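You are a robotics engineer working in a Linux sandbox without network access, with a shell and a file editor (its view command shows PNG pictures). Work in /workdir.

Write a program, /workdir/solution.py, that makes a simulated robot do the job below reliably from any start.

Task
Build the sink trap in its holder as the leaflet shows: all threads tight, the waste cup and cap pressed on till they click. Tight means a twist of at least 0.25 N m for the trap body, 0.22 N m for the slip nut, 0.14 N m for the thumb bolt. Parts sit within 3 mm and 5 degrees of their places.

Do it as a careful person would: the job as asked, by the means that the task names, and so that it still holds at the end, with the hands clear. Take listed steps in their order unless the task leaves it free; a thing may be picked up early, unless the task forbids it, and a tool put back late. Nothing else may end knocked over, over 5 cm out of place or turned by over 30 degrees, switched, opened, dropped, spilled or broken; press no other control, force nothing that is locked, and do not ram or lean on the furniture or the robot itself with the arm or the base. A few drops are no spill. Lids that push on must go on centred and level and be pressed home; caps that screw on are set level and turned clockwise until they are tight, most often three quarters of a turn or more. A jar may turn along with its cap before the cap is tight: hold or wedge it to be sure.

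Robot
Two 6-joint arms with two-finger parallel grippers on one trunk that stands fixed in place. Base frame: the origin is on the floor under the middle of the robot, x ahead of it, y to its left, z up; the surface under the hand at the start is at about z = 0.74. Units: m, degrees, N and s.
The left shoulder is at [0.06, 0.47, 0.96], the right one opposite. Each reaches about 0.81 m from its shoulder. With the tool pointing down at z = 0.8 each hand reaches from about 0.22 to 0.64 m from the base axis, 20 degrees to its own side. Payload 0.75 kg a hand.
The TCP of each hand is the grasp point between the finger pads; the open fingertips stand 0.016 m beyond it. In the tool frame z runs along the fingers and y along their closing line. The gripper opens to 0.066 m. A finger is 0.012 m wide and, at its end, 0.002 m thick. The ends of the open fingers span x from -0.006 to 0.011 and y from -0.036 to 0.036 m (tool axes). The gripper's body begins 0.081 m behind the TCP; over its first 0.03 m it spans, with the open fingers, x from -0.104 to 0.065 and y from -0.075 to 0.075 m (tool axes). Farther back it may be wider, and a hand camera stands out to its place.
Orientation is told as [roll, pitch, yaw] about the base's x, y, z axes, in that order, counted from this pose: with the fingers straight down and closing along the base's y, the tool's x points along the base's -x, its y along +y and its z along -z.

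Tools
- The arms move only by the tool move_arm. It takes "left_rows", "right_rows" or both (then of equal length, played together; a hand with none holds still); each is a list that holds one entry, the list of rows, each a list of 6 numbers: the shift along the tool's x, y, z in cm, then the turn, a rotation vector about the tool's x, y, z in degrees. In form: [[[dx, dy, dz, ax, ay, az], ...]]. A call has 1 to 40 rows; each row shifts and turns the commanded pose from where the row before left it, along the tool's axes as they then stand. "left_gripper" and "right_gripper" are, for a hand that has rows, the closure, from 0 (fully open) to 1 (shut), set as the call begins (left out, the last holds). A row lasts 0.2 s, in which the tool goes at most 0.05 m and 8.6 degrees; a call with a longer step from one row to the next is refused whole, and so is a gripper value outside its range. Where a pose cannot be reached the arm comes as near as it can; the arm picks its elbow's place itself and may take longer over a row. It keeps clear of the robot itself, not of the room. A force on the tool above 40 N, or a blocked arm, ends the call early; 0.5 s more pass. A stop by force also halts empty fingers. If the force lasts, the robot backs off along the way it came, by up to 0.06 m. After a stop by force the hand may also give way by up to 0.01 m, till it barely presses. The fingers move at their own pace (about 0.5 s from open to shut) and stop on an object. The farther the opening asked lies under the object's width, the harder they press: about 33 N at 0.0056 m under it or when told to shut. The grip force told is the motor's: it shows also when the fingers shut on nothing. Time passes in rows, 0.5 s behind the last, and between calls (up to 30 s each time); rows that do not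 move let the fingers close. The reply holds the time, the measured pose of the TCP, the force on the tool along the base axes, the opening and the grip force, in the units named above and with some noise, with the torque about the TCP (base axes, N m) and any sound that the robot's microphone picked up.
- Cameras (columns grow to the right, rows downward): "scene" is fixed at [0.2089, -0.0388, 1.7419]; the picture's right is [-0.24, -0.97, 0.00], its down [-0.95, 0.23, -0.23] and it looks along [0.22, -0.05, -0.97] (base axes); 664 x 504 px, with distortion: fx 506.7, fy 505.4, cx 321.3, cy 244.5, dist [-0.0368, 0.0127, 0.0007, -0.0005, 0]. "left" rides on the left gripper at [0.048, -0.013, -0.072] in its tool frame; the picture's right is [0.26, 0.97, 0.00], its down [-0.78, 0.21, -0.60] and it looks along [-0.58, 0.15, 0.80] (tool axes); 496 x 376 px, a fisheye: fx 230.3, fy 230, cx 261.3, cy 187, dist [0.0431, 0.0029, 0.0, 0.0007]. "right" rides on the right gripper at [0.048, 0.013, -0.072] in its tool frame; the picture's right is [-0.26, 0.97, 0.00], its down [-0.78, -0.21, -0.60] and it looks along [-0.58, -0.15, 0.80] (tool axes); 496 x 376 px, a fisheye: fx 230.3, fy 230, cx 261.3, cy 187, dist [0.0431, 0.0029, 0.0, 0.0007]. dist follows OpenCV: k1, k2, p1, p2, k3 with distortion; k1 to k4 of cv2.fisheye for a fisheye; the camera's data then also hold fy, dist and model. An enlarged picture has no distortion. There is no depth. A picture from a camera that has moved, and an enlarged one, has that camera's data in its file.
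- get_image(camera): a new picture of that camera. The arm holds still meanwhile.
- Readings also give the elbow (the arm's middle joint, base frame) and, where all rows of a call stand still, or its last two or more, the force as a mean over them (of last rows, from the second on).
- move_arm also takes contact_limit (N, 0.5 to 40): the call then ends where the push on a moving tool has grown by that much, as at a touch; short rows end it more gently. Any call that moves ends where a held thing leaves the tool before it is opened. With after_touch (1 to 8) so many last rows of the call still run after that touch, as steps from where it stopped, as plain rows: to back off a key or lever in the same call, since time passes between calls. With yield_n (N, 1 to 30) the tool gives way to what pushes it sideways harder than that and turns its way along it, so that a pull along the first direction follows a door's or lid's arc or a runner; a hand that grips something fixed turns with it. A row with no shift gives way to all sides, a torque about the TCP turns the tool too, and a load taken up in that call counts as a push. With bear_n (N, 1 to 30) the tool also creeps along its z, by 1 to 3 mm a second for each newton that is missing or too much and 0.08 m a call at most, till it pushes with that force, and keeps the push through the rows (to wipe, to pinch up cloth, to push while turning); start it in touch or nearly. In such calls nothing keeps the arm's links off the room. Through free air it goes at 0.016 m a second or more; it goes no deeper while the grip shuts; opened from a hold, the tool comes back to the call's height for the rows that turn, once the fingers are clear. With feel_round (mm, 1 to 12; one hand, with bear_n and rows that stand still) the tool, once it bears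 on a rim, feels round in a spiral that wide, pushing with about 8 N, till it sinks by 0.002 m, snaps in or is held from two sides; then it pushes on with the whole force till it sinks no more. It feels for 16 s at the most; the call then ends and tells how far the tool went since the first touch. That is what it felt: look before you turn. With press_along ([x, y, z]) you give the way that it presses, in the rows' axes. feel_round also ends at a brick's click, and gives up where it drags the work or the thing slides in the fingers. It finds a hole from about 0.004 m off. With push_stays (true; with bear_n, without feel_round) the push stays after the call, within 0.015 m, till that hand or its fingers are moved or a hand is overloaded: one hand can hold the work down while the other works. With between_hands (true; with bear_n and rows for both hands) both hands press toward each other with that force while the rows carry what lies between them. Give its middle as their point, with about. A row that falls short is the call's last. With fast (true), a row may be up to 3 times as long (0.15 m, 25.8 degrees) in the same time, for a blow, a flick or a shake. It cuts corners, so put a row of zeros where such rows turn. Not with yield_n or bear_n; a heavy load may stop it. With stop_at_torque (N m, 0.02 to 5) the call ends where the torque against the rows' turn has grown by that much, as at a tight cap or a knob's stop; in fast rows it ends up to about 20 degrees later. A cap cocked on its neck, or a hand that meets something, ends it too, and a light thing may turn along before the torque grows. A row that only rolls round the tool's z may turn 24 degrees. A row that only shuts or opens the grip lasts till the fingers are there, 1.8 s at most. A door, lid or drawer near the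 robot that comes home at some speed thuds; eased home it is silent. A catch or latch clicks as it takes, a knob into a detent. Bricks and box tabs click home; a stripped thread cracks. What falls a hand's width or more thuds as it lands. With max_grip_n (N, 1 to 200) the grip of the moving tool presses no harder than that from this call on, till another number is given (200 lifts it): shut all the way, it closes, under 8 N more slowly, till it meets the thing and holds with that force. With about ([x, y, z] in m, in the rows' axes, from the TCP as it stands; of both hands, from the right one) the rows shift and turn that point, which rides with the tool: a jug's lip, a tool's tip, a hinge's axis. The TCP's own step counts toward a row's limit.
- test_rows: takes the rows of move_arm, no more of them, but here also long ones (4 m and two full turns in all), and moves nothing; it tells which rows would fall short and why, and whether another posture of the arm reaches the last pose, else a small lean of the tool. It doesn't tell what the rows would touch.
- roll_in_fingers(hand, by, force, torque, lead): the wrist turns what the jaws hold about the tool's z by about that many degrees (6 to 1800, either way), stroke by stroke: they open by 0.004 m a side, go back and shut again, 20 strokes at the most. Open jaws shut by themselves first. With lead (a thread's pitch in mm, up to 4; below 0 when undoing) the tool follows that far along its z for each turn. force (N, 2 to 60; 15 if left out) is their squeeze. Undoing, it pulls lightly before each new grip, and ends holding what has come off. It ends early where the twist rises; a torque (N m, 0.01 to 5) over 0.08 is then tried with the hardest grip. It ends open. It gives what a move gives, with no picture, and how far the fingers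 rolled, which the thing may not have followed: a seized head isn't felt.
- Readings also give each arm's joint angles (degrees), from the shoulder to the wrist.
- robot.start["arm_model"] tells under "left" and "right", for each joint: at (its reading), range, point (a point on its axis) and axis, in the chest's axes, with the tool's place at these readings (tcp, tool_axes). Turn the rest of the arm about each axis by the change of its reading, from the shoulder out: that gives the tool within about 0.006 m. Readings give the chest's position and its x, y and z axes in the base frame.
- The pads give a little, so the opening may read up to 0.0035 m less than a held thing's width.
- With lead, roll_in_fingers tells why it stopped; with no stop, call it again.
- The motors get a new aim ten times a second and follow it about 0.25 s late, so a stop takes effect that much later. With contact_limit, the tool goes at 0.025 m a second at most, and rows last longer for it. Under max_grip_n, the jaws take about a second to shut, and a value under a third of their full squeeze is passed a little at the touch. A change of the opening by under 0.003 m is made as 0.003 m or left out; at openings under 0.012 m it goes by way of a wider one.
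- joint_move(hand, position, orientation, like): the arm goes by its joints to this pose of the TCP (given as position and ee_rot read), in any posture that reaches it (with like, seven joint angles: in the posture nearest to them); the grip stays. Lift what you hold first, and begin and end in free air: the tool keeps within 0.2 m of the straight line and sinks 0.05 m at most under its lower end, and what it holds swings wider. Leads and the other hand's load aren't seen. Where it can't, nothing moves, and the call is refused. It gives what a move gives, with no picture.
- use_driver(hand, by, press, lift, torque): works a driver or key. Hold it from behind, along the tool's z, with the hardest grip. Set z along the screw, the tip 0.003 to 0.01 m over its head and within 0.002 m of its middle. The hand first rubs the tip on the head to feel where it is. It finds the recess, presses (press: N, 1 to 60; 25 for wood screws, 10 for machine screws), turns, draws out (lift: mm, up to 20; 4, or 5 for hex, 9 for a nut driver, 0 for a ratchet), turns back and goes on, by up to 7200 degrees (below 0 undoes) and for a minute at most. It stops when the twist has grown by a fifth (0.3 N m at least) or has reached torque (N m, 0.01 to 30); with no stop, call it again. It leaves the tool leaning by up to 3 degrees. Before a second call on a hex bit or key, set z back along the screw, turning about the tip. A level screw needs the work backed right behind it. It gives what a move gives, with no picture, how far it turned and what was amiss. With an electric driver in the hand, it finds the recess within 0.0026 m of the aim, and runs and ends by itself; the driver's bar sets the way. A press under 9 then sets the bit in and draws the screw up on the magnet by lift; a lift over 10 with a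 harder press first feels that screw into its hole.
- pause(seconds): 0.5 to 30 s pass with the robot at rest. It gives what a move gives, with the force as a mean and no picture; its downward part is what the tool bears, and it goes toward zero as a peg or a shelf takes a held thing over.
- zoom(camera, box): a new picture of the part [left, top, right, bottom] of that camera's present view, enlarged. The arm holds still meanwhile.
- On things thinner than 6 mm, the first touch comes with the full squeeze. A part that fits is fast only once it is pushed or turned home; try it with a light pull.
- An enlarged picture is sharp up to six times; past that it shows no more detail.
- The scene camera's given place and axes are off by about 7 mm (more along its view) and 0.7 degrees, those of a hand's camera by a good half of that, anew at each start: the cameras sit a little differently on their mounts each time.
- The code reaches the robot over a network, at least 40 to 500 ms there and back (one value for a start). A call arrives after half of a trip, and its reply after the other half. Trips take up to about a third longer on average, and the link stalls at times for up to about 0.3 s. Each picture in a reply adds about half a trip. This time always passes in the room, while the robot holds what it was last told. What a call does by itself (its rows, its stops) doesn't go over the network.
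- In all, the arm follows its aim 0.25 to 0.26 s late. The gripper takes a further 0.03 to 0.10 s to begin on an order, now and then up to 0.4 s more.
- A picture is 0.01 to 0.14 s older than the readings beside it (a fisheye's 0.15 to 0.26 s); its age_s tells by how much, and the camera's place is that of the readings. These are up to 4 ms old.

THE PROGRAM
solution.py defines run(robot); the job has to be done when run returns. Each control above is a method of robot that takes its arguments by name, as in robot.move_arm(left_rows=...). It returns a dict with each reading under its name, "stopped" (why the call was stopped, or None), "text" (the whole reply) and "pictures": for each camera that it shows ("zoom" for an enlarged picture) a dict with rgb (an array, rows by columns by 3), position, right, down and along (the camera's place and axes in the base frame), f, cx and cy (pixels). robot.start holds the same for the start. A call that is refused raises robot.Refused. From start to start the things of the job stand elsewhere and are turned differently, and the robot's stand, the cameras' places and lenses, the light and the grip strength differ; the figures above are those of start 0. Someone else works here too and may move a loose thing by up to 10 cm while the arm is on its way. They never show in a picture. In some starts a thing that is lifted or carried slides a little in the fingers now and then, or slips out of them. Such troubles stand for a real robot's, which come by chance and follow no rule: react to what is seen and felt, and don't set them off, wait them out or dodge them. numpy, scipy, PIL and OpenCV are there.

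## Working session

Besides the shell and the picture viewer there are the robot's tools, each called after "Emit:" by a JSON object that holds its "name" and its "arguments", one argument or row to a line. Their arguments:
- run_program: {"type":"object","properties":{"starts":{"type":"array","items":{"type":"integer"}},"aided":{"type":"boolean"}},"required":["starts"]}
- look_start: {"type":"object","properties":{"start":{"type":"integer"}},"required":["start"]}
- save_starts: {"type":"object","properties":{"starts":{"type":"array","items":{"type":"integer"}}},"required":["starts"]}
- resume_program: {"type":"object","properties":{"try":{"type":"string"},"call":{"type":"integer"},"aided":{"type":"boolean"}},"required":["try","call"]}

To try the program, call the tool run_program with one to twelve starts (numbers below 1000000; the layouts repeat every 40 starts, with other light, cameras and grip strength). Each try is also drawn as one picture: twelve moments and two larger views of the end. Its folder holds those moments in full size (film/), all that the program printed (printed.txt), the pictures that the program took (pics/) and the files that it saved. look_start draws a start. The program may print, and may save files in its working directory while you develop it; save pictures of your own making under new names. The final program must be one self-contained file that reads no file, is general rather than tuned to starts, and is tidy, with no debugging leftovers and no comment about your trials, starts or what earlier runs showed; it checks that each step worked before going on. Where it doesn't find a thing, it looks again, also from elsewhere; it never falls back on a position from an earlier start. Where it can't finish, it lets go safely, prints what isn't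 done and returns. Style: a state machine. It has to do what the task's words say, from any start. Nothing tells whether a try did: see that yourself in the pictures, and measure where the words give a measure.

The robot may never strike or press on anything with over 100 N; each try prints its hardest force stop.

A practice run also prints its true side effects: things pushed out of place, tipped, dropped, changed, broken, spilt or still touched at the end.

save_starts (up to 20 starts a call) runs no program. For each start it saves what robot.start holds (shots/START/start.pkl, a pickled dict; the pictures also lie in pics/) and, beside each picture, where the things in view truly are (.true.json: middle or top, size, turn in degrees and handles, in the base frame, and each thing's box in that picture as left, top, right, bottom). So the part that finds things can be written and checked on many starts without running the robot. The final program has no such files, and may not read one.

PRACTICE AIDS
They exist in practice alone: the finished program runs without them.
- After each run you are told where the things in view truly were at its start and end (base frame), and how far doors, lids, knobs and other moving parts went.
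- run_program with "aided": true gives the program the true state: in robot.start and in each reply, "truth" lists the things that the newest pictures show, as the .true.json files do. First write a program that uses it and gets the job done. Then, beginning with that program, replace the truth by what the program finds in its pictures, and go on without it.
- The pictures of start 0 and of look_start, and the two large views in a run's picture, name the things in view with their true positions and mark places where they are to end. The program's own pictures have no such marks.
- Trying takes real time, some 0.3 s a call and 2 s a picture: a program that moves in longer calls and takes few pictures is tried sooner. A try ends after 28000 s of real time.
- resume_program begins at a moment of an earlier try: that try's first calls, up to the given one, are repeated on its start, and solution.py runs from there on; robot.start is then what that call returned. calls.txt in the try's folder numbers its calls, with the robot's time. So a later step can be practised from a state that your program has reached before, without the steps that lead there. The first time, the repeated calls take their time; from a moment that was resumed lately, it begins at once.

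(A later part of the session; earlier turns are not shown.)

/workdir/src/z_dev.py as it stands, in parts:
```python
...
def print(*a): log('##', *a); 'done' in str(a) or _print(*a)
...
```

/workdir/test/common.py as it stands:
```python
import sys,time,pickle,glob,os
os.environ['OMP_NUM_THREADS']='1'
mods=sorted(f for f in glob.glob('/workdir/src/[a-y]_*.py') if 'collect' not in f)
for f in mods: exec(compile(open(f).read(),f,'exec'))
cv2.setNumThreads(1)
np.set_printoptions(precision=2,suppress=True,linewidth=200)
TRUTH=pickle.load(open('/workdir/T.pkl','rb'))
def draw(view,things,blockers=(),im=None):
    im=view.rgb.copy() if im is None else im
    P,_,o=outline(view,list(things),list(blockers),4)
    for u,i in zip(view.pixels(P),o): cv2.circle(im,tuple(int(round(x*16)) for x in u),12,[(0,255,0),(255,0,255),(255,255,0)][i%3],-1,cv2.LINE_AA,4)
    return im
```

```bash
cd /workdir; cat src/i_hands.py
```

```text
# ------------------------------------------------------------------------------------------- hands

EMPTY_WIDTH = 0.8 * MM
HOVER = 30  # mm over the trap's mouth at which a part arrives
NUDGES = np.array([(0, 0), (0, 0), (1.6, 0), (-1.6, 0), (0, 1.2), (0, -1.2), (3.2, 0), (-3.2, 0)]) * MM
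THREAD_PUSH = np.r_[0, 0, 0, -3 * UP]
TURN_STEP = 7 * DEG
PRESS_FORCES = (8, 14, 20, 25, 30)


@dataclass
class Progress:
    """What has happened so far to the part that is being put in."""
    setbacks: int = 0
    searches: int = 0
    replans: int = 0
    stagings: int = 0
    turned: float = 0.0
    tightenings: int = 0
    pokes: int = 0
    clicked: bool = False

    @property
    def fast(self):
        """Whether the part can no longer be lifted off the trap."""
        return self.clicked or self.turned > np.pi


class Hands:
    """The moves that the steps are made of."""

    def __init__(self, link, world):
        self.link, self.world = link, world
        self.arms = [Arm(link, side) for side in SHOULDERS]
        self.planner = Planner(world, self.arms)
        self.parkings = {arm.side: parking(arm, View.of(link.robot.start["pictures"]["scene"]).eye)
                         for arm in self.arms}

    # Getting about and looking

    def other(self, arm):
        return self.arms[1 - self.arms.index(arm)]

    def go(self, arm, tool, **grip):
        arm.travel(self.planner.route(arm, arm.solve(tool)), **grip)

    def park(self, arm, out_of_sight=False):
        posture = self.parkings[arm.side][out_of_sight]
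        if abs(arm.joints - posture).max() > 5 * DEG:
            arm.travel(self.planner.route(arm, posture))

    def look(self, arm, focus=None, doubt=()):
        return look(arm.picture(), arm, self.other(arm), self.world, focus, doubt)

    def look_at_trap(self, arm, focus=None, doubt=()):
        fit = self.look(arm, focus, doubt)
        if fit.quality([thing for thing in (self.world.holder, *self.world.trap) if thing is not focus]) < POOR_FIT:
            raise Setback("the trap is not where it was")
        return fit

    def face(self, point, distances, arms):
        """Brings one of the arms' cameras over a point, with the other arm out of the way. Gives that arm."""
        arm, tool = self.planner.viewpoint(point, distances, arms)
        self.park(self.other(arm))
        self.go(arm, tool, **({} if arm.load else {"opening": FULL_OPENING}))
        return arm

    def take_bearings(self, arm, scatter):
        """A first look at the holder and the board, from a safe distance."""
        point = self.world.holder.pose[:3, 3] + np.r_[RANDOM.normal(0, scatter, 2), 0]
        self.face(point + UP * (self.world.top_near(point) - point[2]) / 2, (0.13, 0.17, 0.21), [arm])
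        if not (arm.calibrated or arm.load):
            arm.calibrate()
        self.look_at_trap(arm)

    def release(self, arm, opening):
        arm.let_go(opening)
        arm.load = None
        arm.glide(self.planner.way_out(arm), free=False)

    def get_clear(self):
        """Opens the hands that carry nothing and draws them back from the work, the upper one first."""
        for arm in sorted(self.arms, key=lambda arm: -arm.pad[2]):
            if arm.load and arm.width > EMPTY_WIDTH:
                arm.glide(self.planner.way_out(arm), free=False)
            elif arm.load or arm.pad[2] < self.world.top_near(arm.pad) + 20 * MM:
                self.release(arm, min(arm.width + 16 * MM, FULL_OPENING))
        self.world.steadied = False

    def examine(self, arm, part):
        """Looks up to three times for the part in the trap; `arm` may be looking at it already.

        Gives whether it sits right, and its pose, which is None if it is not there.
        """
        world, known, seen = self.world, self.world.in_trap(part), None
        level, yaw = (world.levels[part.name], yaw_of(known.pose)) if known else (part.seat * MM, 0.0)
        try:
            for attempt, doubt in enumerate(((2, 1, 2), (5, 2, 4), (10, 4, 8))):
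                world.put_in_trap(part, level, yaw)
                thing = world.in_trap(part)
                if attempt or not arm:
                    point = part.middle(thing.pose)[:3, 3] + RANDOM.normal(0, 8 * MM, 3)
                    arm = self.face(point, (0.07, 0.1, 0.13), self.arms)
                fit = self.look_at_trap(arm, thing, doubt)
                if fit.quality([thing]) > (FAIR_FIT if known else GOOD_FIT):
                    seen = thing.pose
                    if part.sits_right(inverse(world.axis(but=thing)) @ seen, level):
                        known, yaw = thing, yaw_of(seen)
                        return True, seen
            return False, seen
        finally:
            world.take_from_trap(part)
            if known:
                world.put_in_trap(part, level, yaw)

    # Carrying

    def check_load(self, arm, view, least_fit=FAIR_FIT):
        if arm.width < EMPTY_WIDTH:
            raise Setback("it has left the fingers")
        if fit_load(view, arm, self.world) < least_fit:
            raise Setback("it does not sit in the fingers as it should")

    def close_in(self, arm, tool):
        """Brings the open fingers round what they are to hold."""
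        arm.settle(backed(tool, 12 * MM), 1.5 * MM, tries=3)
        arm.settle(tool, MM, tries=4, free=False)

    def lift(self, arm, thing, grip):
        """Shuts the fingers on a loose part and lifts it."""
        arm.squeeze(0, rows=5)
        if not grip.holds(arm.width):
            raise Setback(f"the fingers closed to {arm.width / MM:.0f} mm on it")
        arm.load = Thing(thing.name, thing.shape, inverse(arm.tool) @ self.world.loose.pop(thing.name).pose)
        arm.glide(self.planner.way_out(arm))
        self.check_load(arm, arm.picture())

    def put_down(self, arm, part, rest):
        self.go(arm, raised(rest, 35 * MM) @ inverse(arm.load.pose))
        for height in (12 * MM, -0.5 * MM):
            view = arm.picture()
            with suppress(Setback):
                look(view, arm, self.other(arm), self.world)
            self.check_load(arm, view, least_fit=0)
            arm.settle(raised(rest, height) @ inverse(arm.load.pose), 1.2 * MM, tries=3, free=height > 0)
        self.world.loose[part.name] = Thing(part.name, part.shape, self.world.rested(part, arm.carried().pose, 15))
        self.release(arm, min(arm.width + 16 * MM, FULL_OPENING))

    def align(self, arm, goal, tolerance):
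        """Moves and looks in turn till the load is seen to be at its goal, which each look renews."""
        for _ in range(3):
            arm.settle(goal(), tolerance, tries=3)
            self.check_load(arm, self.look_at_trap(arm).view)
            if arm.miss(goal()) < 2 * tolerance:
                break
        arm.settle(goal(), tolerance, tries=4)

    def sinks_to(self, arm, tool):
        """Lowers the load, and tells whether it got there."""
        for _ in range(3):
            arm.glide(tool, step=4 * MM, free=False)
            if arm.pad[2] - apply(tool, PAD)[2] < 2.7 * MM:
                return True
        return False

    def enter(self, arm, part, spin):
        """Brings the load over the trap and lowers it as far as it goes without force.

        Where it catches, it is tried again with a nudge along or across the hand's heading.
        """
        def tool(level, nudge=(0, 0)):
            pose = self.world.axis() @ shift(z=level * MM) @ rz(spin) @ inverse(arm.load.pose)
            return shift(*(nudge[0] * np.cross(pose[:3, 1], UP) + nudge[1] * pose[:3, 1])) @ pose

        self.go(arm, tool(part.mouth + HOVER))
        self.align(arm, partial(tool, part.mouth + HOVER), 4 * MM)
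        for nudge in NUDGES:
            self.align(arm, partial(tool, part.mouth + 12), 1.5 * MM)
            self.align(arm, partial(tool, part.mouth + 4, nudge), 0.7 * MM)
            levels = np.arange(part.mouth - 5, part.entry + 1.5, -12)
            if all(self.sinks_to(arm, tool(level, nudge)) for level in levels):
                self.sinks_to(arm, tool(part.entry, nudge))
                return
        raise Setback("it does not go in")

    # Pressing and screwing

    def press(self, arm, part, progress):
        """Pushes down harder and harder till the part clicks or the fingers slide."""
        height = arm.pad[2]
        for force in PRESS_FORCES:
            arm.push_down(force)
            progress.clicked = any("snap" in sound or "click" in sound for sound in self.link.sounds)
            if progress.clicked:
                self.world.put_in_trap(part, part.seat * MM, 0.0)
            if progress.clicked or height - arm.pad[2] > 9 * MM:
                break

    def reach_in(self, arm, tool, opening):
        """Brings the fingers to a pose on the trap, which each look renews."""
        self.go(arm, backed(tool(), STAND_OFF), opening=opening)
        self.look_at_trap(arm)
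        arm.glide(backed(tool(), 28 * MM))
        self.look_at_trap(arm)
        self.close_in(arm, tool())

    def poke(self, part, progress):
        """Presses a part that sits loosely in the trap home with the fingertips."""
        def tool():
            return self.world.axis() @ shift(z=part.entry * MM + 4 * MM) @ held

        ways = [(arm, held) for arm in self.arms for held in grasps(part, part.poke)]
        costs = [self.planner.entering_costs(arm, part, held[None], part.poke.width * MM) for arm, held in ways]
        best = np.argmin([cost.min() for _, cost in costs])
        (arm, held), (spins, cost) = ways[best], costs[best]
        held = rz(spins[cost.argmin()]) @ held
        self.park(self.other(arm))
        self.reach_in(arm, tool, part.poke.width * MM)
        arm.glide(raised(tool(), -6 * MM), free=False)
        self.press(arm, part, progress)
        progress.pokes += 1
        arm.send([arm.aim_for(arm.joints)] * 3)
        arm.glide(raised(tool(), 8 * MM), free=False)
        self.release(arm, FULL_OPENING)
        return arm

    def start_thread(self, arm, part, progress):
        """Gives the part that the fingers hold on its thread a first turn."""
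        axis, turns = self.world.axis(), np.arange(6) * TURN_STEP
        arm.push_down(3)
        path = arm.solve(axis @ rz(-turns) @ inverse(axis) @ arm.tool)
        reach = np.cumprod(np.isfinite(strain(path[1:]))).sum()
        arm.follow(path[:reach + 1], wrench=THREAD_PUSH)
        self.run_down(part, progress, turns[reach])

    def steady(self, arm, held):
        """Takes hold of the waste cup, so that it cannot turn."""
        self.reach_in(arm, lambda: self.world.axis() @ held, FULL_OPENING)
        arm.squeeze(0, rows=5)
        self.world.steadied = True
        if not PARTS["waste cup"].grips[1].holds(arm.width):
            raise Setback("the helping hand has no hold on the waste cup")

    def run_down(self, part, progress, turn):
        """Notes that a part went farther down its thread."""
        progress.turned += turn
        share = min(progress.turned / (part.turns * 2 * np.pi), 1)
        yaw = yaw_of(self.world.in_trap(part).pose) - turn
        self.world.put_in_trap(part, (part.entry + (part.seat - part.entry) * share) * MM, yaw)

    def tighten(self, part, sweep, progress):
        """Turns a part clockwise, stroke by stroke, and tells whether its twist has grown well beyond tight.

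        The joints' friction shows in the twist, so a first stroke with open fingers learns it at each heading.
        While the thread runs free the grip is so light that it would slip; near the end the hand turns by steps.
        """
        arm, grip = sweep.arm, part.grips[0]
        turns = np.linspace(0, sweep.span, int(sweep.span / TURN_STEP) + 2)
        every, end, twists = list(range(1, len(turns))), part.turns * 2 * np.pi, []

        def tool(turn=0.0):
            level = self.world.axis() @ shift(z=self.world.levels[part.name])
            return level @ grip.tool(sweep.start - turn, sweep.pitch, sweep.flip)

        def stroke(stops):
            """Turns the hand from stop to stop, and yields each with the twist felt there."""
            path = arm.solve(tool(turns))
            for last, stop in zip((0, *stops), stops):
                arm.follow(path[last + 1:stop + 1], wrench=THREAD_PUSH)
                yield stop, arm.twist_felt

        self.reach_in(arm, tool, grip.opening)
        friction, stop = dict(stroke(every)), every[-1]
        for count in range(int((max(end - progress.turned, end / 2) + 4 * np.pi) / sweep.span)):
            arm.follow(arm.solve(raised(tool(turns[stop - 1::-1]), 2 * MM)))
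            if count % 2 == 0:
                self.look_at_trap(arm, self.world.in_trap(part), (0.2, 0.4, 1.0))
            arm.settle(tool(), 1.2 * MM, tries=3, free=False)
            stepping = progress.turned + sweep.span > end or sum(twists[-1:]) > 0.6 * part.tight
            arm.squeeze(0, 200 if stepping else 3 * part.tight / grip.width / MM, rows=5)
            if not grip.holds(arm.width):
                raise Setback(f"the fingers closed to {arm.width / MM:.0f} mm on it")
            for stop, twist in stroke(every if stepping else every[-1:]):
                twists.append(twist - friction[stop])
                if is_tight(twists, part.tight):
                    break
            arm.let_go(grip.opening)
            self.run_down(part, progress, turns[stop])
            if is_tight(twists, part.tight):
                break
        self.release(arm, grip.opening)
        return is_tight(twists, part.tight)


def is_tight(twists, tight):
    """Whether the twist has gone well beyond tight, or has stayed high while the hardest grip slips.

    It is read with the hand at rest, when it has eased from its peak.
    """
    return any(len(twists) >= count and np.mean(twists[-count:]) > least
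               for count, least in ((1, tight + 0.12), (8, tight + 0.02), (36, 0.7 * tight)))
```

```bash
cd /workdir; cat src/j_job.py
```

```text
# --------------------------------------------------------------------------------------------- job

MOST_SETBACKS = 9  # for one part


class Job:
    """The state machine. Each state is a method that returns the next one, or None at the end."""

    def __init__(self, robot):
        self.link, self.world = Link(robot), World()
        self.hands = Hands(self.link, self.world)
        self.planner = self.hands.planner
        self.todo, self.progress = list(STEPS), Progress()
        self.board_found = False
        self.pick = None
        self.arm = None  # the one that last worked at the trap and still looks at it

    @property
    def part(self):
        return self.todo[0]

    def run(self, state):
        while state:
            try:
                state = state()
            except (Setback, ValueError, cv2.error) as setback:
                print(f"{self.part.name if self.todo else 'at the end'}: {setback}")
                self.progress.setbacks += 1
                state = self.recover if self.progress.setbacks <= MOST_SETBACKS and self.todo else self.give_up

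    def prepare(self):
        """Takes both arms off the board, and finds how their cameras sit."""
        for arm in self.hands.arms:
            arm.jump(self.hands.parkings[arm.side][0])
            arm.calibrate()
        return self.survey

    def survey(self):
        """Finds the board, the holder, the leaflet and the loose parts with the scene camera."""
        world, area = self.world, self.search_area()
        for arm in self.hands.arms:
            if self.board_found:
                self.hands.park(arm, out_of_sight=True)
            else:
                arm.travel([self.hands.parkings[arm.side][1]])
        if not self.board_found:
            size = View.of(self.link.robot.start["pictures"]["scene"]).size
            world.board.pose = blue_board(self.link.zoom("scene", (0, 0, *size)))
        corners = np.array([(x, y, z) for z, x, y in product((0, 0.08), area[:, 0], area[::-1, 1])])
        view = stitched_view(self.link, apply(world.board.pose, corners))
        locate_board(view, world, anew=not self.board_found)
        locate_holder(view, world)
        if not self.board_found:
            locate_leaflet(view, world)
        self.board_found = True
        for name, thing in list(world.loose.items()):
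            if fit_loose(view, world, PARTS[name], thing.pose, [world.holder, *world.trap])[1] < FAIR_FIT + 0.1:
                del world.loose[name]
        find_parts(view, world, self.unplaced(), area)
        world.sort_rings()
        return self.plan

    def search_area(self):
        return WORK_AREA + np.array([(-0.02, -0.08), (0.02, 0.08)]) * min(self.progress.searches, 2)

    def unplaced(self):
        elsewhere = [thing.name for thing in (*self.world.trap, *(arm.load for arm in self.hands.arms if arm.load))]
        return [part for part in self.todo if part.name not in elsewhere]

    def spot(self, arm, point, reach):
        """Looks for the part round a point with a hand's camera, and tells whether it is there."""
        near = np.clip(apply(inverse(self.world.board.pose), point)[:2] + [(-reach,), (reach,)], *self.search_area())
        find_parts(arm.picture(), self.world, [self.part], near, [arm.gripper()])
        return self.part.name in self.world.loose

    def search(self):
        """Looks for the part with the hands' cameras, all over the table."""
        area = self.search_area()
        self.progress.searches += 1
        for y, x in product(np.linspace(*area[:, 1], 9)[1::2], np.linspace(*area[:, 0], 5)[1::2]):
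            point = apply(self.world.board.pose, np.r_[RANDOM.normal((x, y), 15 * MM), 0])
            with suppress(Setback):
                if self.spot(self.hands.face(point, (0.14, 0.2, 0.26), self.hands.arms), point, 0.16):
                    return self.plan
        raise Setback("it is nowhere to be seen")

    def plan(self):
        """Decides how to go on with the part."""
        for arm in self.hands.arms:
            if not arm.has_bearings:
                self.hands.take_bearings(arm, 10 * MM * self.progress.setbacks)
        if self.pick and self.pick.arm.load:
            well_held = fit_load(self.pick.arm.picture(), self.pick.arm, self.world) > FAIR_FIT
            return self.insert if well_held and self.progress.setbacks % 2 and self.pick.rest is None else self.stage
        if self.part.name not in self.world.loose:
            return self.inspect
        self.pick = self.planner.pick(self.part, 1.5 * self.progress.setbacks, self.progress.stagings)
        return self.take

    def take(self):
        """Homes in on the part, grips it and lifts it. If it lies otherwise than it seemed, plans anew."""
        part, pick, arm = self.part, self.pick, self.pick.arm
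        thing, held = self.world.loose[part.name], inverse(pick.pose) @ pick.tool
        thing.pose, self.arm = pick.pose, None
        planned_cost = self.planner.cost_of(part, pick, pick.tool)
        self.hands.park(self.hands.other(arm))
        self.hands.go(arm, backed(pick.tool, STAND_OFF), opening=pick.grip.opening)
        for doubt, distance in (((8, 3), 28 * MM), ((3, 1.5), None)):
            if self.hands.look(arm, thing, doubt).quality([thing]) < FAIR_FIT:
                return self.look_around
            tool = spun_like(thing.pose, pick.pose) @ held
            cost = self.planner.cost_of(part, pick, tool)
            if (cost > planned_cost + 2 or norm((tool - pick.tool)[:3, 3]) > 15 * MM) and self.progress.replans < 3:
                self.progress.replans += 1
                arm.glide(backed(pick.tool, STAND_OFF))
                return self.plan
            if not np.isfinite(cost):
                raise Setback("the hand cannot get at it")
            if distance:
                arm.glide(backed(tool, distance))
        self.hands.close_in(arm, tool)
        self.hands.lift(arm, thing, pick.grip)
        self.progress.replans = 0
        return self.insert if pick.rest is None else self.stage

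    def look_around(self):
        """The part is not where it was. The scene camera gets the first try to find it, the hand's the next."""
        arm, point = self.pick.arm, self.world.loose.pop(self.part.name).pose[:3, 3]
        arm.glide(backed(self.pick.tool, STAND_OFF))
        self.progress.replans += 1
        if self.progress.setbacks and self.progress.replans < 6 and self.spot(arm, point, 0.08):
            return self.plan
        raise Setback("it is not where it was")

    def stage(self):
        """Puts the part down where it can be taken in a better way."""
        arm = self.pick.arm
        self.hands.park(self.hands.other(arm))
        self.hands.put_down(arm, self.part, self.planner.put_down(arm, self.part, self.pick.rest))
        self.progress.stagings += 1
        if self.progress.stagings > 3:
            raise Setback("it has been put down too often")
        return self.plan

    def insert(self):
        """Brings the part into the trap; a thread gets its first turn and a push fit its push."""
        part, arm = self.part, self.pick.arm
        spins, costs = self.planner.entering_costs(arm, part, inverse(arm.load.pose)[None], arm.width, LEEWAY)
        if not np.isfinite(costs.min()):
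            return self.stage
        self.hands.park(self.hands.other(arm))
        self.link.sounds.clear()
        self.hands.enter(arm, part, spins[costs.argmin()])
        level = part.seat if part.joining in ("set", "drop") else part.entry
        self.world.put_in_trap(part, level * MM, yaw_of(arm.carried().pose))
        arm.load, self.progress.turned = None, 0.0
        if part.joining == "screw":
            self.hands.start_thread(arm, part, self.progress)
        elif part.joining == "press":
            self.hands.press(arm, part, self.progress)
        self.hands.release(arm, self.pick.grip.opening)
        self.arm = arm
        return self.inspect

    def inspect(self):
        """Looks how the part sits in the trap, and decides what is left to do with it."""
        part, world, progress = self.part, self.world, self.progress
        was_put_in, arm, self.arm = world.in_trap(part), self.arm, None
        sits_right, pose = self.hands.examine(arm, part)
        if pose is None and not was_put_in:
            return self.search
        if not (sits_right or progress.fast):
            world.take_from_trap(part)
            if pose is not None:
                world.loose[part.name] = Thing(part.name, part.shape, pose)
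        if not (sits_right or (progress.fast and progress.setbacks > 1)):
            raise Setback("it is not seen to sit right")
        home = sits_right and pose[2, 3] - BOARD_TOP < (part.entry + part.seat) / 2 * MM
        if part.joining == "screw" and progress.tightenings < (1 if home else 2):
            return self.screw
        if part.joining == "press" and not (progress.clicked or (home and progress.pokes > 1)):
            return self.press
        return self.tick_off

    def screw(self):
        part, hands = self.part, self.hands
        if part.steadied:
            sweep, helper, held = self.planner.steadying(part)
            hands.park(sweep.arm)
            hands.steady(helper, held)
        else:
            sweep = min((self.planner.sweep(arm, part) for arm in hands.arms), key=lambda sweep: sweep.cost)
            hands.park(hands.other(sweep.arm))
        tight = hands.tighten(part, sweep, self.progress)
        self.progress.tightenings += tight
        if part.steadied:
            hands.release(helper, FULL_OPENING)
            self.world.steadied = False
        if not tight:
            raise Setback("it does not get tight")
        self.arm = sweep.arm
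        return self.inspect

    def press(self):
        self.arm = self.hands.poke(self.part, self.progress)
        if not self.progress.clicked:
            raise Setback("it does not click")
        return self.inspect

    def tick_off(self):
        """Notes that the part is in its place, and turns to the next one."""
        part, self.progress = self.todo.pop(0), Progress()
        self.world.put_in_trap(part, part.seat * MM, yaw_of(self.world.in_trap(part).pose))
        print(f"{part.name}: done")
        if not self.todo:
            return self.finish
        return self.plan if self.part.name in self.world.loose else self.survey

    def recover(self):
        """Brings the hands into free air and begins again with a look at everything."""
        self.arm = None
        self.hands.get_clear()
        return self.survey

    def finish(self):
        for arm in self.hands.arms:
            self.hands.park(arm)
        print("The sink trap is built.")

    def give_up(self):
        """Puts down what a hand holds, gets clear and says what is left."""
        for action in (self.hands.get_clear, self.unload, *(partial(self.hands.park, arm) for arm in self.hands.arms)):
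            with suppress(Setback, ValueError):
                action()
        print("Not done:", ", ".join(part.name for part in self.todo) or "taking the arms back")

    def unload(self):
        if self.pick and self.pick.arm.load:
            self.stage()


def run(robot):
    job = Job(robot)
    job.run(job.prepare)
```

```bash
cd /workdir; python3 - <<'E'
import cv2,numpy as np
o=[]
for n in ('end0_1','end1_1','end0_0','end1_0'):
    i=cv2.imread(f'runs/035_start19/L/{n}.png'); print(i.shape)
    g=i.astype(np.float32); g=np.clip((g-40)*2.4,0,255).astype(np.uint8)
    o.append(cv2.resize(g,(900,900),interpolation=cv2.INTER_CUBIC))
cv2.imwrite('/tmp/m.png',np.vstack([np.hstack(o[:2]),np.hstack(o[2:])]))
E
cat test/replay.py; cat src/z_dev.py
```

```text
(496, 496, 3)
(496, 496, 3)
(496, 496, 3)
(496, 496, 3)
exec(open('/workdir/test/common.py').read())
class RLink:
    def __init__(s): s.readings=None; s.sounds=[]
def undump(f,link=None):
    class U(pickle.Unpickler):
        def persistent_load(s,p): return link if p[0]=='link' else PARTS[p[1]] if p[0]=='part' else globals()[p[1]]
    return U(open(f,'rb')).load()
def load(run,n,k=0):
    link=RLink(); arm,other,world,focus,doubt,rd=undump(f'/workdir/runs/{run}/L/{n:03d}.pkl',link); link.readings=rd
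    f=sorted(glob.glob(f'/workdir/runs/{run}/L/{n:03d}_*.png'))[k]; foc,c=undump(f[:-3]+'cam'); rgb=cv2.imread(f)[...,::-1]
    arm.picture=lambda: View(rgb,foc,c,arm.tool@arm.mount)
    return arm,other,world,focus,doubt
def big(view,things,blockers,centre,half=110,z=3,spacing=3):
    u=view.pixels(centre); x0,y0=(u-half).astype(int); M=np.array([[z,0,-z*x0+(z-1)/2],[0,z,-z*y0+(z-1)/2]],float)
    im=cv2.warpAffine(view.rgb,M,(2*half*z,2*half*z),flags=cv2.INTER_CUBIC)
    P,_,o=outline(view,list(things),list(blockers),spacing)
    for p,i in zip(view.pixels(P),o): cv2.circle(im,tuple(int(round(x*16)) for x in M@np.r_[p,1]),16,[(0,200,0),(255,0,255),(255,128,0)][i%3],-1,cv2.LINE_AA,4)
    return im
def save(ims,cols=2):
    ims=list(ims)+[ims[0]*0]*(-len(ims)%cols)
    cv2.imwrite('/tmp/m.png',np.vstack([np.hstack(ims[i:i+cols]) for i in range(0,len(ims),cols)])[...,::-1])
def relook(run,n,k=0):
    arm,other,world,focus,doubt=load(run,n,k)
    for t in world.trap:
        if t.name=='waste cup': world.levels[t.name]=.1715
    return look(arm.picture(),arm,other,world,focus,doubt),arm,other,world,focus
# ---- development logging (not part of the final program)
import pickle, time, os, io, sys, traceback
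np.set_printoptions(precision=1, suppress=True, linewidth=220, sign=' ')
cv2.setNumThreads(1)
DEV = dict(calls=0, pics=0, looks=0, job=None, truth={})
_print = print
def log(*a):
    with open('out.txt', 'a') as f: f.write(' '.join(str(x) for x in a) + '\n')
def print(*a): log('##', *a); 'done' in str(a) or _print(*a)
class _P(pickle.Pickler):
    def persistent_id(s, o):
        if isinstance(o, Link): return ('link', '')
        if isinstance(o, Part): return ('part', o.name)
        if isinstance(o, (Shape, type)):
            for k, v in globals().items():
                if v is o: return ('g', k)
def dump(o, f):
    with open(f, 'wb') as h: _P(h).dump(o)
def undump(f, link=None):
    class U(pickle.Unpickler):
        def persistent_load(s, p): return link if p[0] == 'link' else PARTS[p[1]] if p[0] == 'part' else globals()[p[1]]
    return U(open(f, 'rb')).load()
def wrap_(cls, name):
    def deco(fn):
        old = getattr(cls, name) if cls else globals()[name]
        new = lambda *a, **k: fn(old, *a, **k)
        new.__name__ = name
        setattr(cls, name, new) if cls else globals().__setitem__(name, new)
    return deco
def clock(): return round(DEV['job'].link.readings['clock'], 1)
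@wrap_(Link, 'call')
def _(old, s, control, **k):
    DEV['calls'] += 1; n = len(s.sounds); r = old(s, control, **k)
    for t in r.get('truth') or []: DEV['truth'].setdefault(t['name'], [])
    for name in {t['name'] for t in r.get('truth') or []}: DEV['truth'][name] = [t for t in r['truth'] if t['name'] == name]
    if s.sounds[n:]: log('   SOUND', DEV['calls'], s.sounds[n:])
    if r.get('stopped') or 'out of reach' in r['text']: log('   STOP', DEV['calls'], control, [l for l in r['text'].split('\n') if not l.startswith(('clock', 'left_', 'right_', 'chest'))])
    return r
def truth_err(w, thing):
    T = DEV['truth']; n = 'sealing ring' if 'ring' in thing.name else thing.name
    if n not in T or 'holder0' not in DEV: return ''
    m = apply(inverse(w.board.pose), apply(thing.pose, np.array([.0147 * (n == 'trap body'), 0, PARTS[thing.name].height / 2]))) + DEV['holder0']
    t = min(T[n], key=lambda t: norm(m - t['centre']))
    return f"err{(m - t['centre']) * 1e3} tilt {tilt_of(thing.pose) / DEG:.0f}/{t.get('tilt')}"
@wrap_(None, 'look')
def _(old, view, arm, other, world, focus=None, doubt=()):
    DEV['looks'] = n = DEV['pics']; t0 = time.process_time(); T0 = arm.tool; f0 = focus.pose if focus else None
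    dump((arm, other, world, focus, doubt, {k: v for k, v in arm.link.readings.items() if k not in ('pictures', 'truth')}), f'L/{n:03d}.pkl')
    try: fit = old(view, arm, other, world, focus, doubt)
    except Setback: log(f'  look{n} FAILED'); sketch(n, DEV['view'], arm, other, world); raise
    d = twist_between(T0, arm.tool); st = [t for t in (world.holder, *world.trap) if t is not focus]
    log(f'  look{n} {arm.side[0]} q{fit.quality():.2f} st{fit.quality(st):.2f} d{norm(d[:3]) / DEG:.1f}° {d[3:] * 1e3}', f'focus{fit.quality([focus]):.2f} {(focus.pose - f0)[:3, 3] * 1e3} {norm(twist_between(f0, focus.pose)[:3]) / DEG:.0f}° {truth_err(world, focus)}' if focus else 'top ' + truth_err(world, world.trap[-1]) if world.trap else '', f'{time.process_time() - t0:.1f}s')
    sketch(n, fit.view, arm, other, world); return fit
@wrap_(Arm, 'picture')
def _(old, s):
    v = DEV['view'] = old(s); DEV['pics'] += 1; cv2.imwrite(f"L/{DEV['pics']:03d}_0.png", v.rgb[..., ::-1]); dump((v.focal, v.centre), f"L/{DEV['pics']:03d}_0.cam"); return v
def sketch(n, view, arm, other, world):
    im = view.rgb.copy(); things = [world.board, world.holder, *world.trap, *world.loose.values()] + ([arm.carried()] if arm.load else [])
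    P, _, o = outline(view, things, [arm.gripper(), other.gripper()], 5)
    for u, i in zip(view.pixels(P), o): cv2.circle(im, tuple(int(round(x * 16)) for x in u), 12, [(0, 255, 0), (255, 0, 255), (255, 255, 0)][i % 3], -1, cv2.LINE_AA, 4)
    cv2.imwrite(f'L/d{n}.jpg', im[..., ::-1])
@wrap_(None, 'fit_load')
def _(old, view, arm, world):
    dump((arm, DEV['job'].hands.other(arm), world, None, (), {k: v for k, v in arm.link.readings.items() if k not in ('pictures', 'truth')}), f"L/{DEV['pics']:03d}l.pkl")
    p = arm.load.pose; q = old(view, arm, world); d = twist_between(p @ shift(z=0), arm.load.pose)
    log(f'   load{DEV["pics"]} q{q:.2f} w{arm.width * 1e3:.1f} {d[:3] / DEG} {d[3:] * 1e3} {truth_err(world, arm.carried())}'); sketch(f"{DEV['pics']}l", view, arm, DEV['job'].hands.other(arm), world); return q
@wrap_(Arm, 'glide')
def _(old, s, goal, *a, **k):
    old(s, goal, *a, **k); log(f'    glide#{DEV["calls"]} z{(s.pad[2] - BOARD_TOP) * 1e3:.1f} {(s.pad - apply(goal, PAD)) * 1e3} {norm(twist_between(s.tool, goal)[:3]) / DEG:.1f}° F{np.array(s.reading("ft_force"))}')
@wrap_(Arm, 'travel')
def _(old, s, stops, **k):
    old(s, stops, **k); log(f'    travel#{DEV["calls"]} {s.side[0]} {len(stops)} to{np.degrees(stops[-1]).round()} off{np.degrees(s.joints - stops[-1])}')
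@wrap_(Arm, 'squeeze')
def _(old, s, *a, **k):
    old(s, *a, **k); log(f'    squeeze#{DEV["calls"]} w{s.width * 1e3:.1f} gf{s.reading("grip_force")}')
@wrap_(Arm, 'push_down')
def _(old, s, force, **k):
    old(s, force, **k); log(f'    push#{DEV["calls"]} {force} pad{(s.pad - DEV["job"].world.axis()[:3, 3]) * 1e3} F{np.array(s.reading("ft_force"))} w{s.width * 1e3:.1f}')
@wrap_(Hands, 'run_down')
def _(old, s, part, progress, turn):
    old(s, part, progress, turn); t = DEV['truth'].get(part.name, [{}])[0]
    log(f'   stroke#{DEV["calls"]} t{clock()} turned {progress.turned / DEG:.0f} Mz', ' '.join(DEV.pop('mz', [])), 'truth', t.get('yaw'), t.get('centre', [0] * 3)[2])
@wrap_(Arm, 'follow')
def _(old, s, path, free=True, wrench=None, **k):
    old(s, path, free, wrench, **k)
    if wrench is not None: DEV.setdefault('mz', []).append(f'{s.twist_felt * 100:.0f}' + (f"@{DEV['truth'].get(DEV['job'].part.name, [{}])[0].get('yaw', 0):.0f}" if DEV['job'].part.name == 'thumb bolt' and DEV['job'].progress.turned > 28 else ''))
@wrap_(Planner, 'pick')
def _(old, s, part, *a):
    k = old(s, part, *a); h = inverse(k.pose) @ k.tool
    log(f'  pick {k.arm.side} {(np.pi - tilt_of(h)) / DEG:.0f}{"f" * int(h[2, 0] > 0)} cost {k.cost:.1f} at {k.pose[:3, 3] * 1e3} tilt {tilt_of(k.pose) / DEG:.0f}', '' if k.rest is None else f'rest {k.rest[:3, 3] * 1e3} {tilt_of(k.rest) / DEG:.0f}'); return k
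@wrap_(Hands, 'tighten')
def _(old, s, part, sw, progress):
    log(f'  sweep {sw.arm.side} {sw.pitch / DEG:.0f} {sw.flip / DEG:.0f} start {sw.start / DEG:.0f} span {sw.span / DEG:.0f} cost {sw.cost:.1f}'); return old(s, part, sw, progress)
@wrap_(Part, 'sits_right')
def _(old, s, pose, level):
    r = old(s, pose, level); log(f'  sits {r} {pose[:3, 3] * 1e3} level {level * 1e3:.1f} tilt {tilt_of(pose) / DEG:.1f}'); return r
@wrap_(None, 'stitched_view')
def _(old, *a):
    v = old(*a); dump((v.rgb, v.focal, v.centre, v.pose), f'L/scene{DEV["calls"]}.pkl'); return v
def state_(name):
    @wrap_(Job, name)
    def _(old, s):
        if name in ('plan', 'screw', 'insert', 'recover', 'inspect'): dump((s, DEV['calls'], DEV['looks'], DEV['pics'], DEV.get('holder0'), name), f'L/job{DEV["calls"]}.pkl')
        if (len(STEPS) - len(s.todo) >= STOP_AFTER) or time.time() - DEV['t0'] > 60 * MINUTES: log('DEV STOP'); return None
        log(f'{name} [{s.part.name if s.todo else ""}] call {DEV["calls"]} t{clock()} real {time.time() - DEV["t0"]:.0f} cpu {time.process_time():.0f}')
        try: r = old(s)
        except Setback: raise
        except Exception: log(traceback.format_exc()); raise
        if name == 'survey':
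            for p in s.todo: log('   ', p.name, truth_err(s.world, s.world.loose[p.name]) if p.name in s.world.loose else 'MISSING')
        return r
for n in 'prepare survey search plan take look_around stage insert inspect screw press tick_off recover finish give_up'.split(): state_(n)
def run(robot):
    os.makedirs('L', exist_ok=True); DEV['t0'] = time.time()
    if RESUME:
        link = Link(robot); job, DEV['calls'], DEV['looks'], DEV['pics'], h0, name = undump(RESUME, link); DEV['job'] = job
        if h0 is not None: DEV['holder0'] = h0
        return job.run(getattr(job, name))
    for t in robot.start.get('truth') or []:
        DEV['truth'].setdefault(t['name'], []).append(t)
        if t['name'] == 'trap holder': DEV['holder0'] = np.array([t['centre'][0], t['centre'][1], BOARD_TOP])
    job = DEV['job'] = Job(robot); job.run(job.prepare)
    log('END', clock(), 'real', round(time.time() - DEV['t0']))
```

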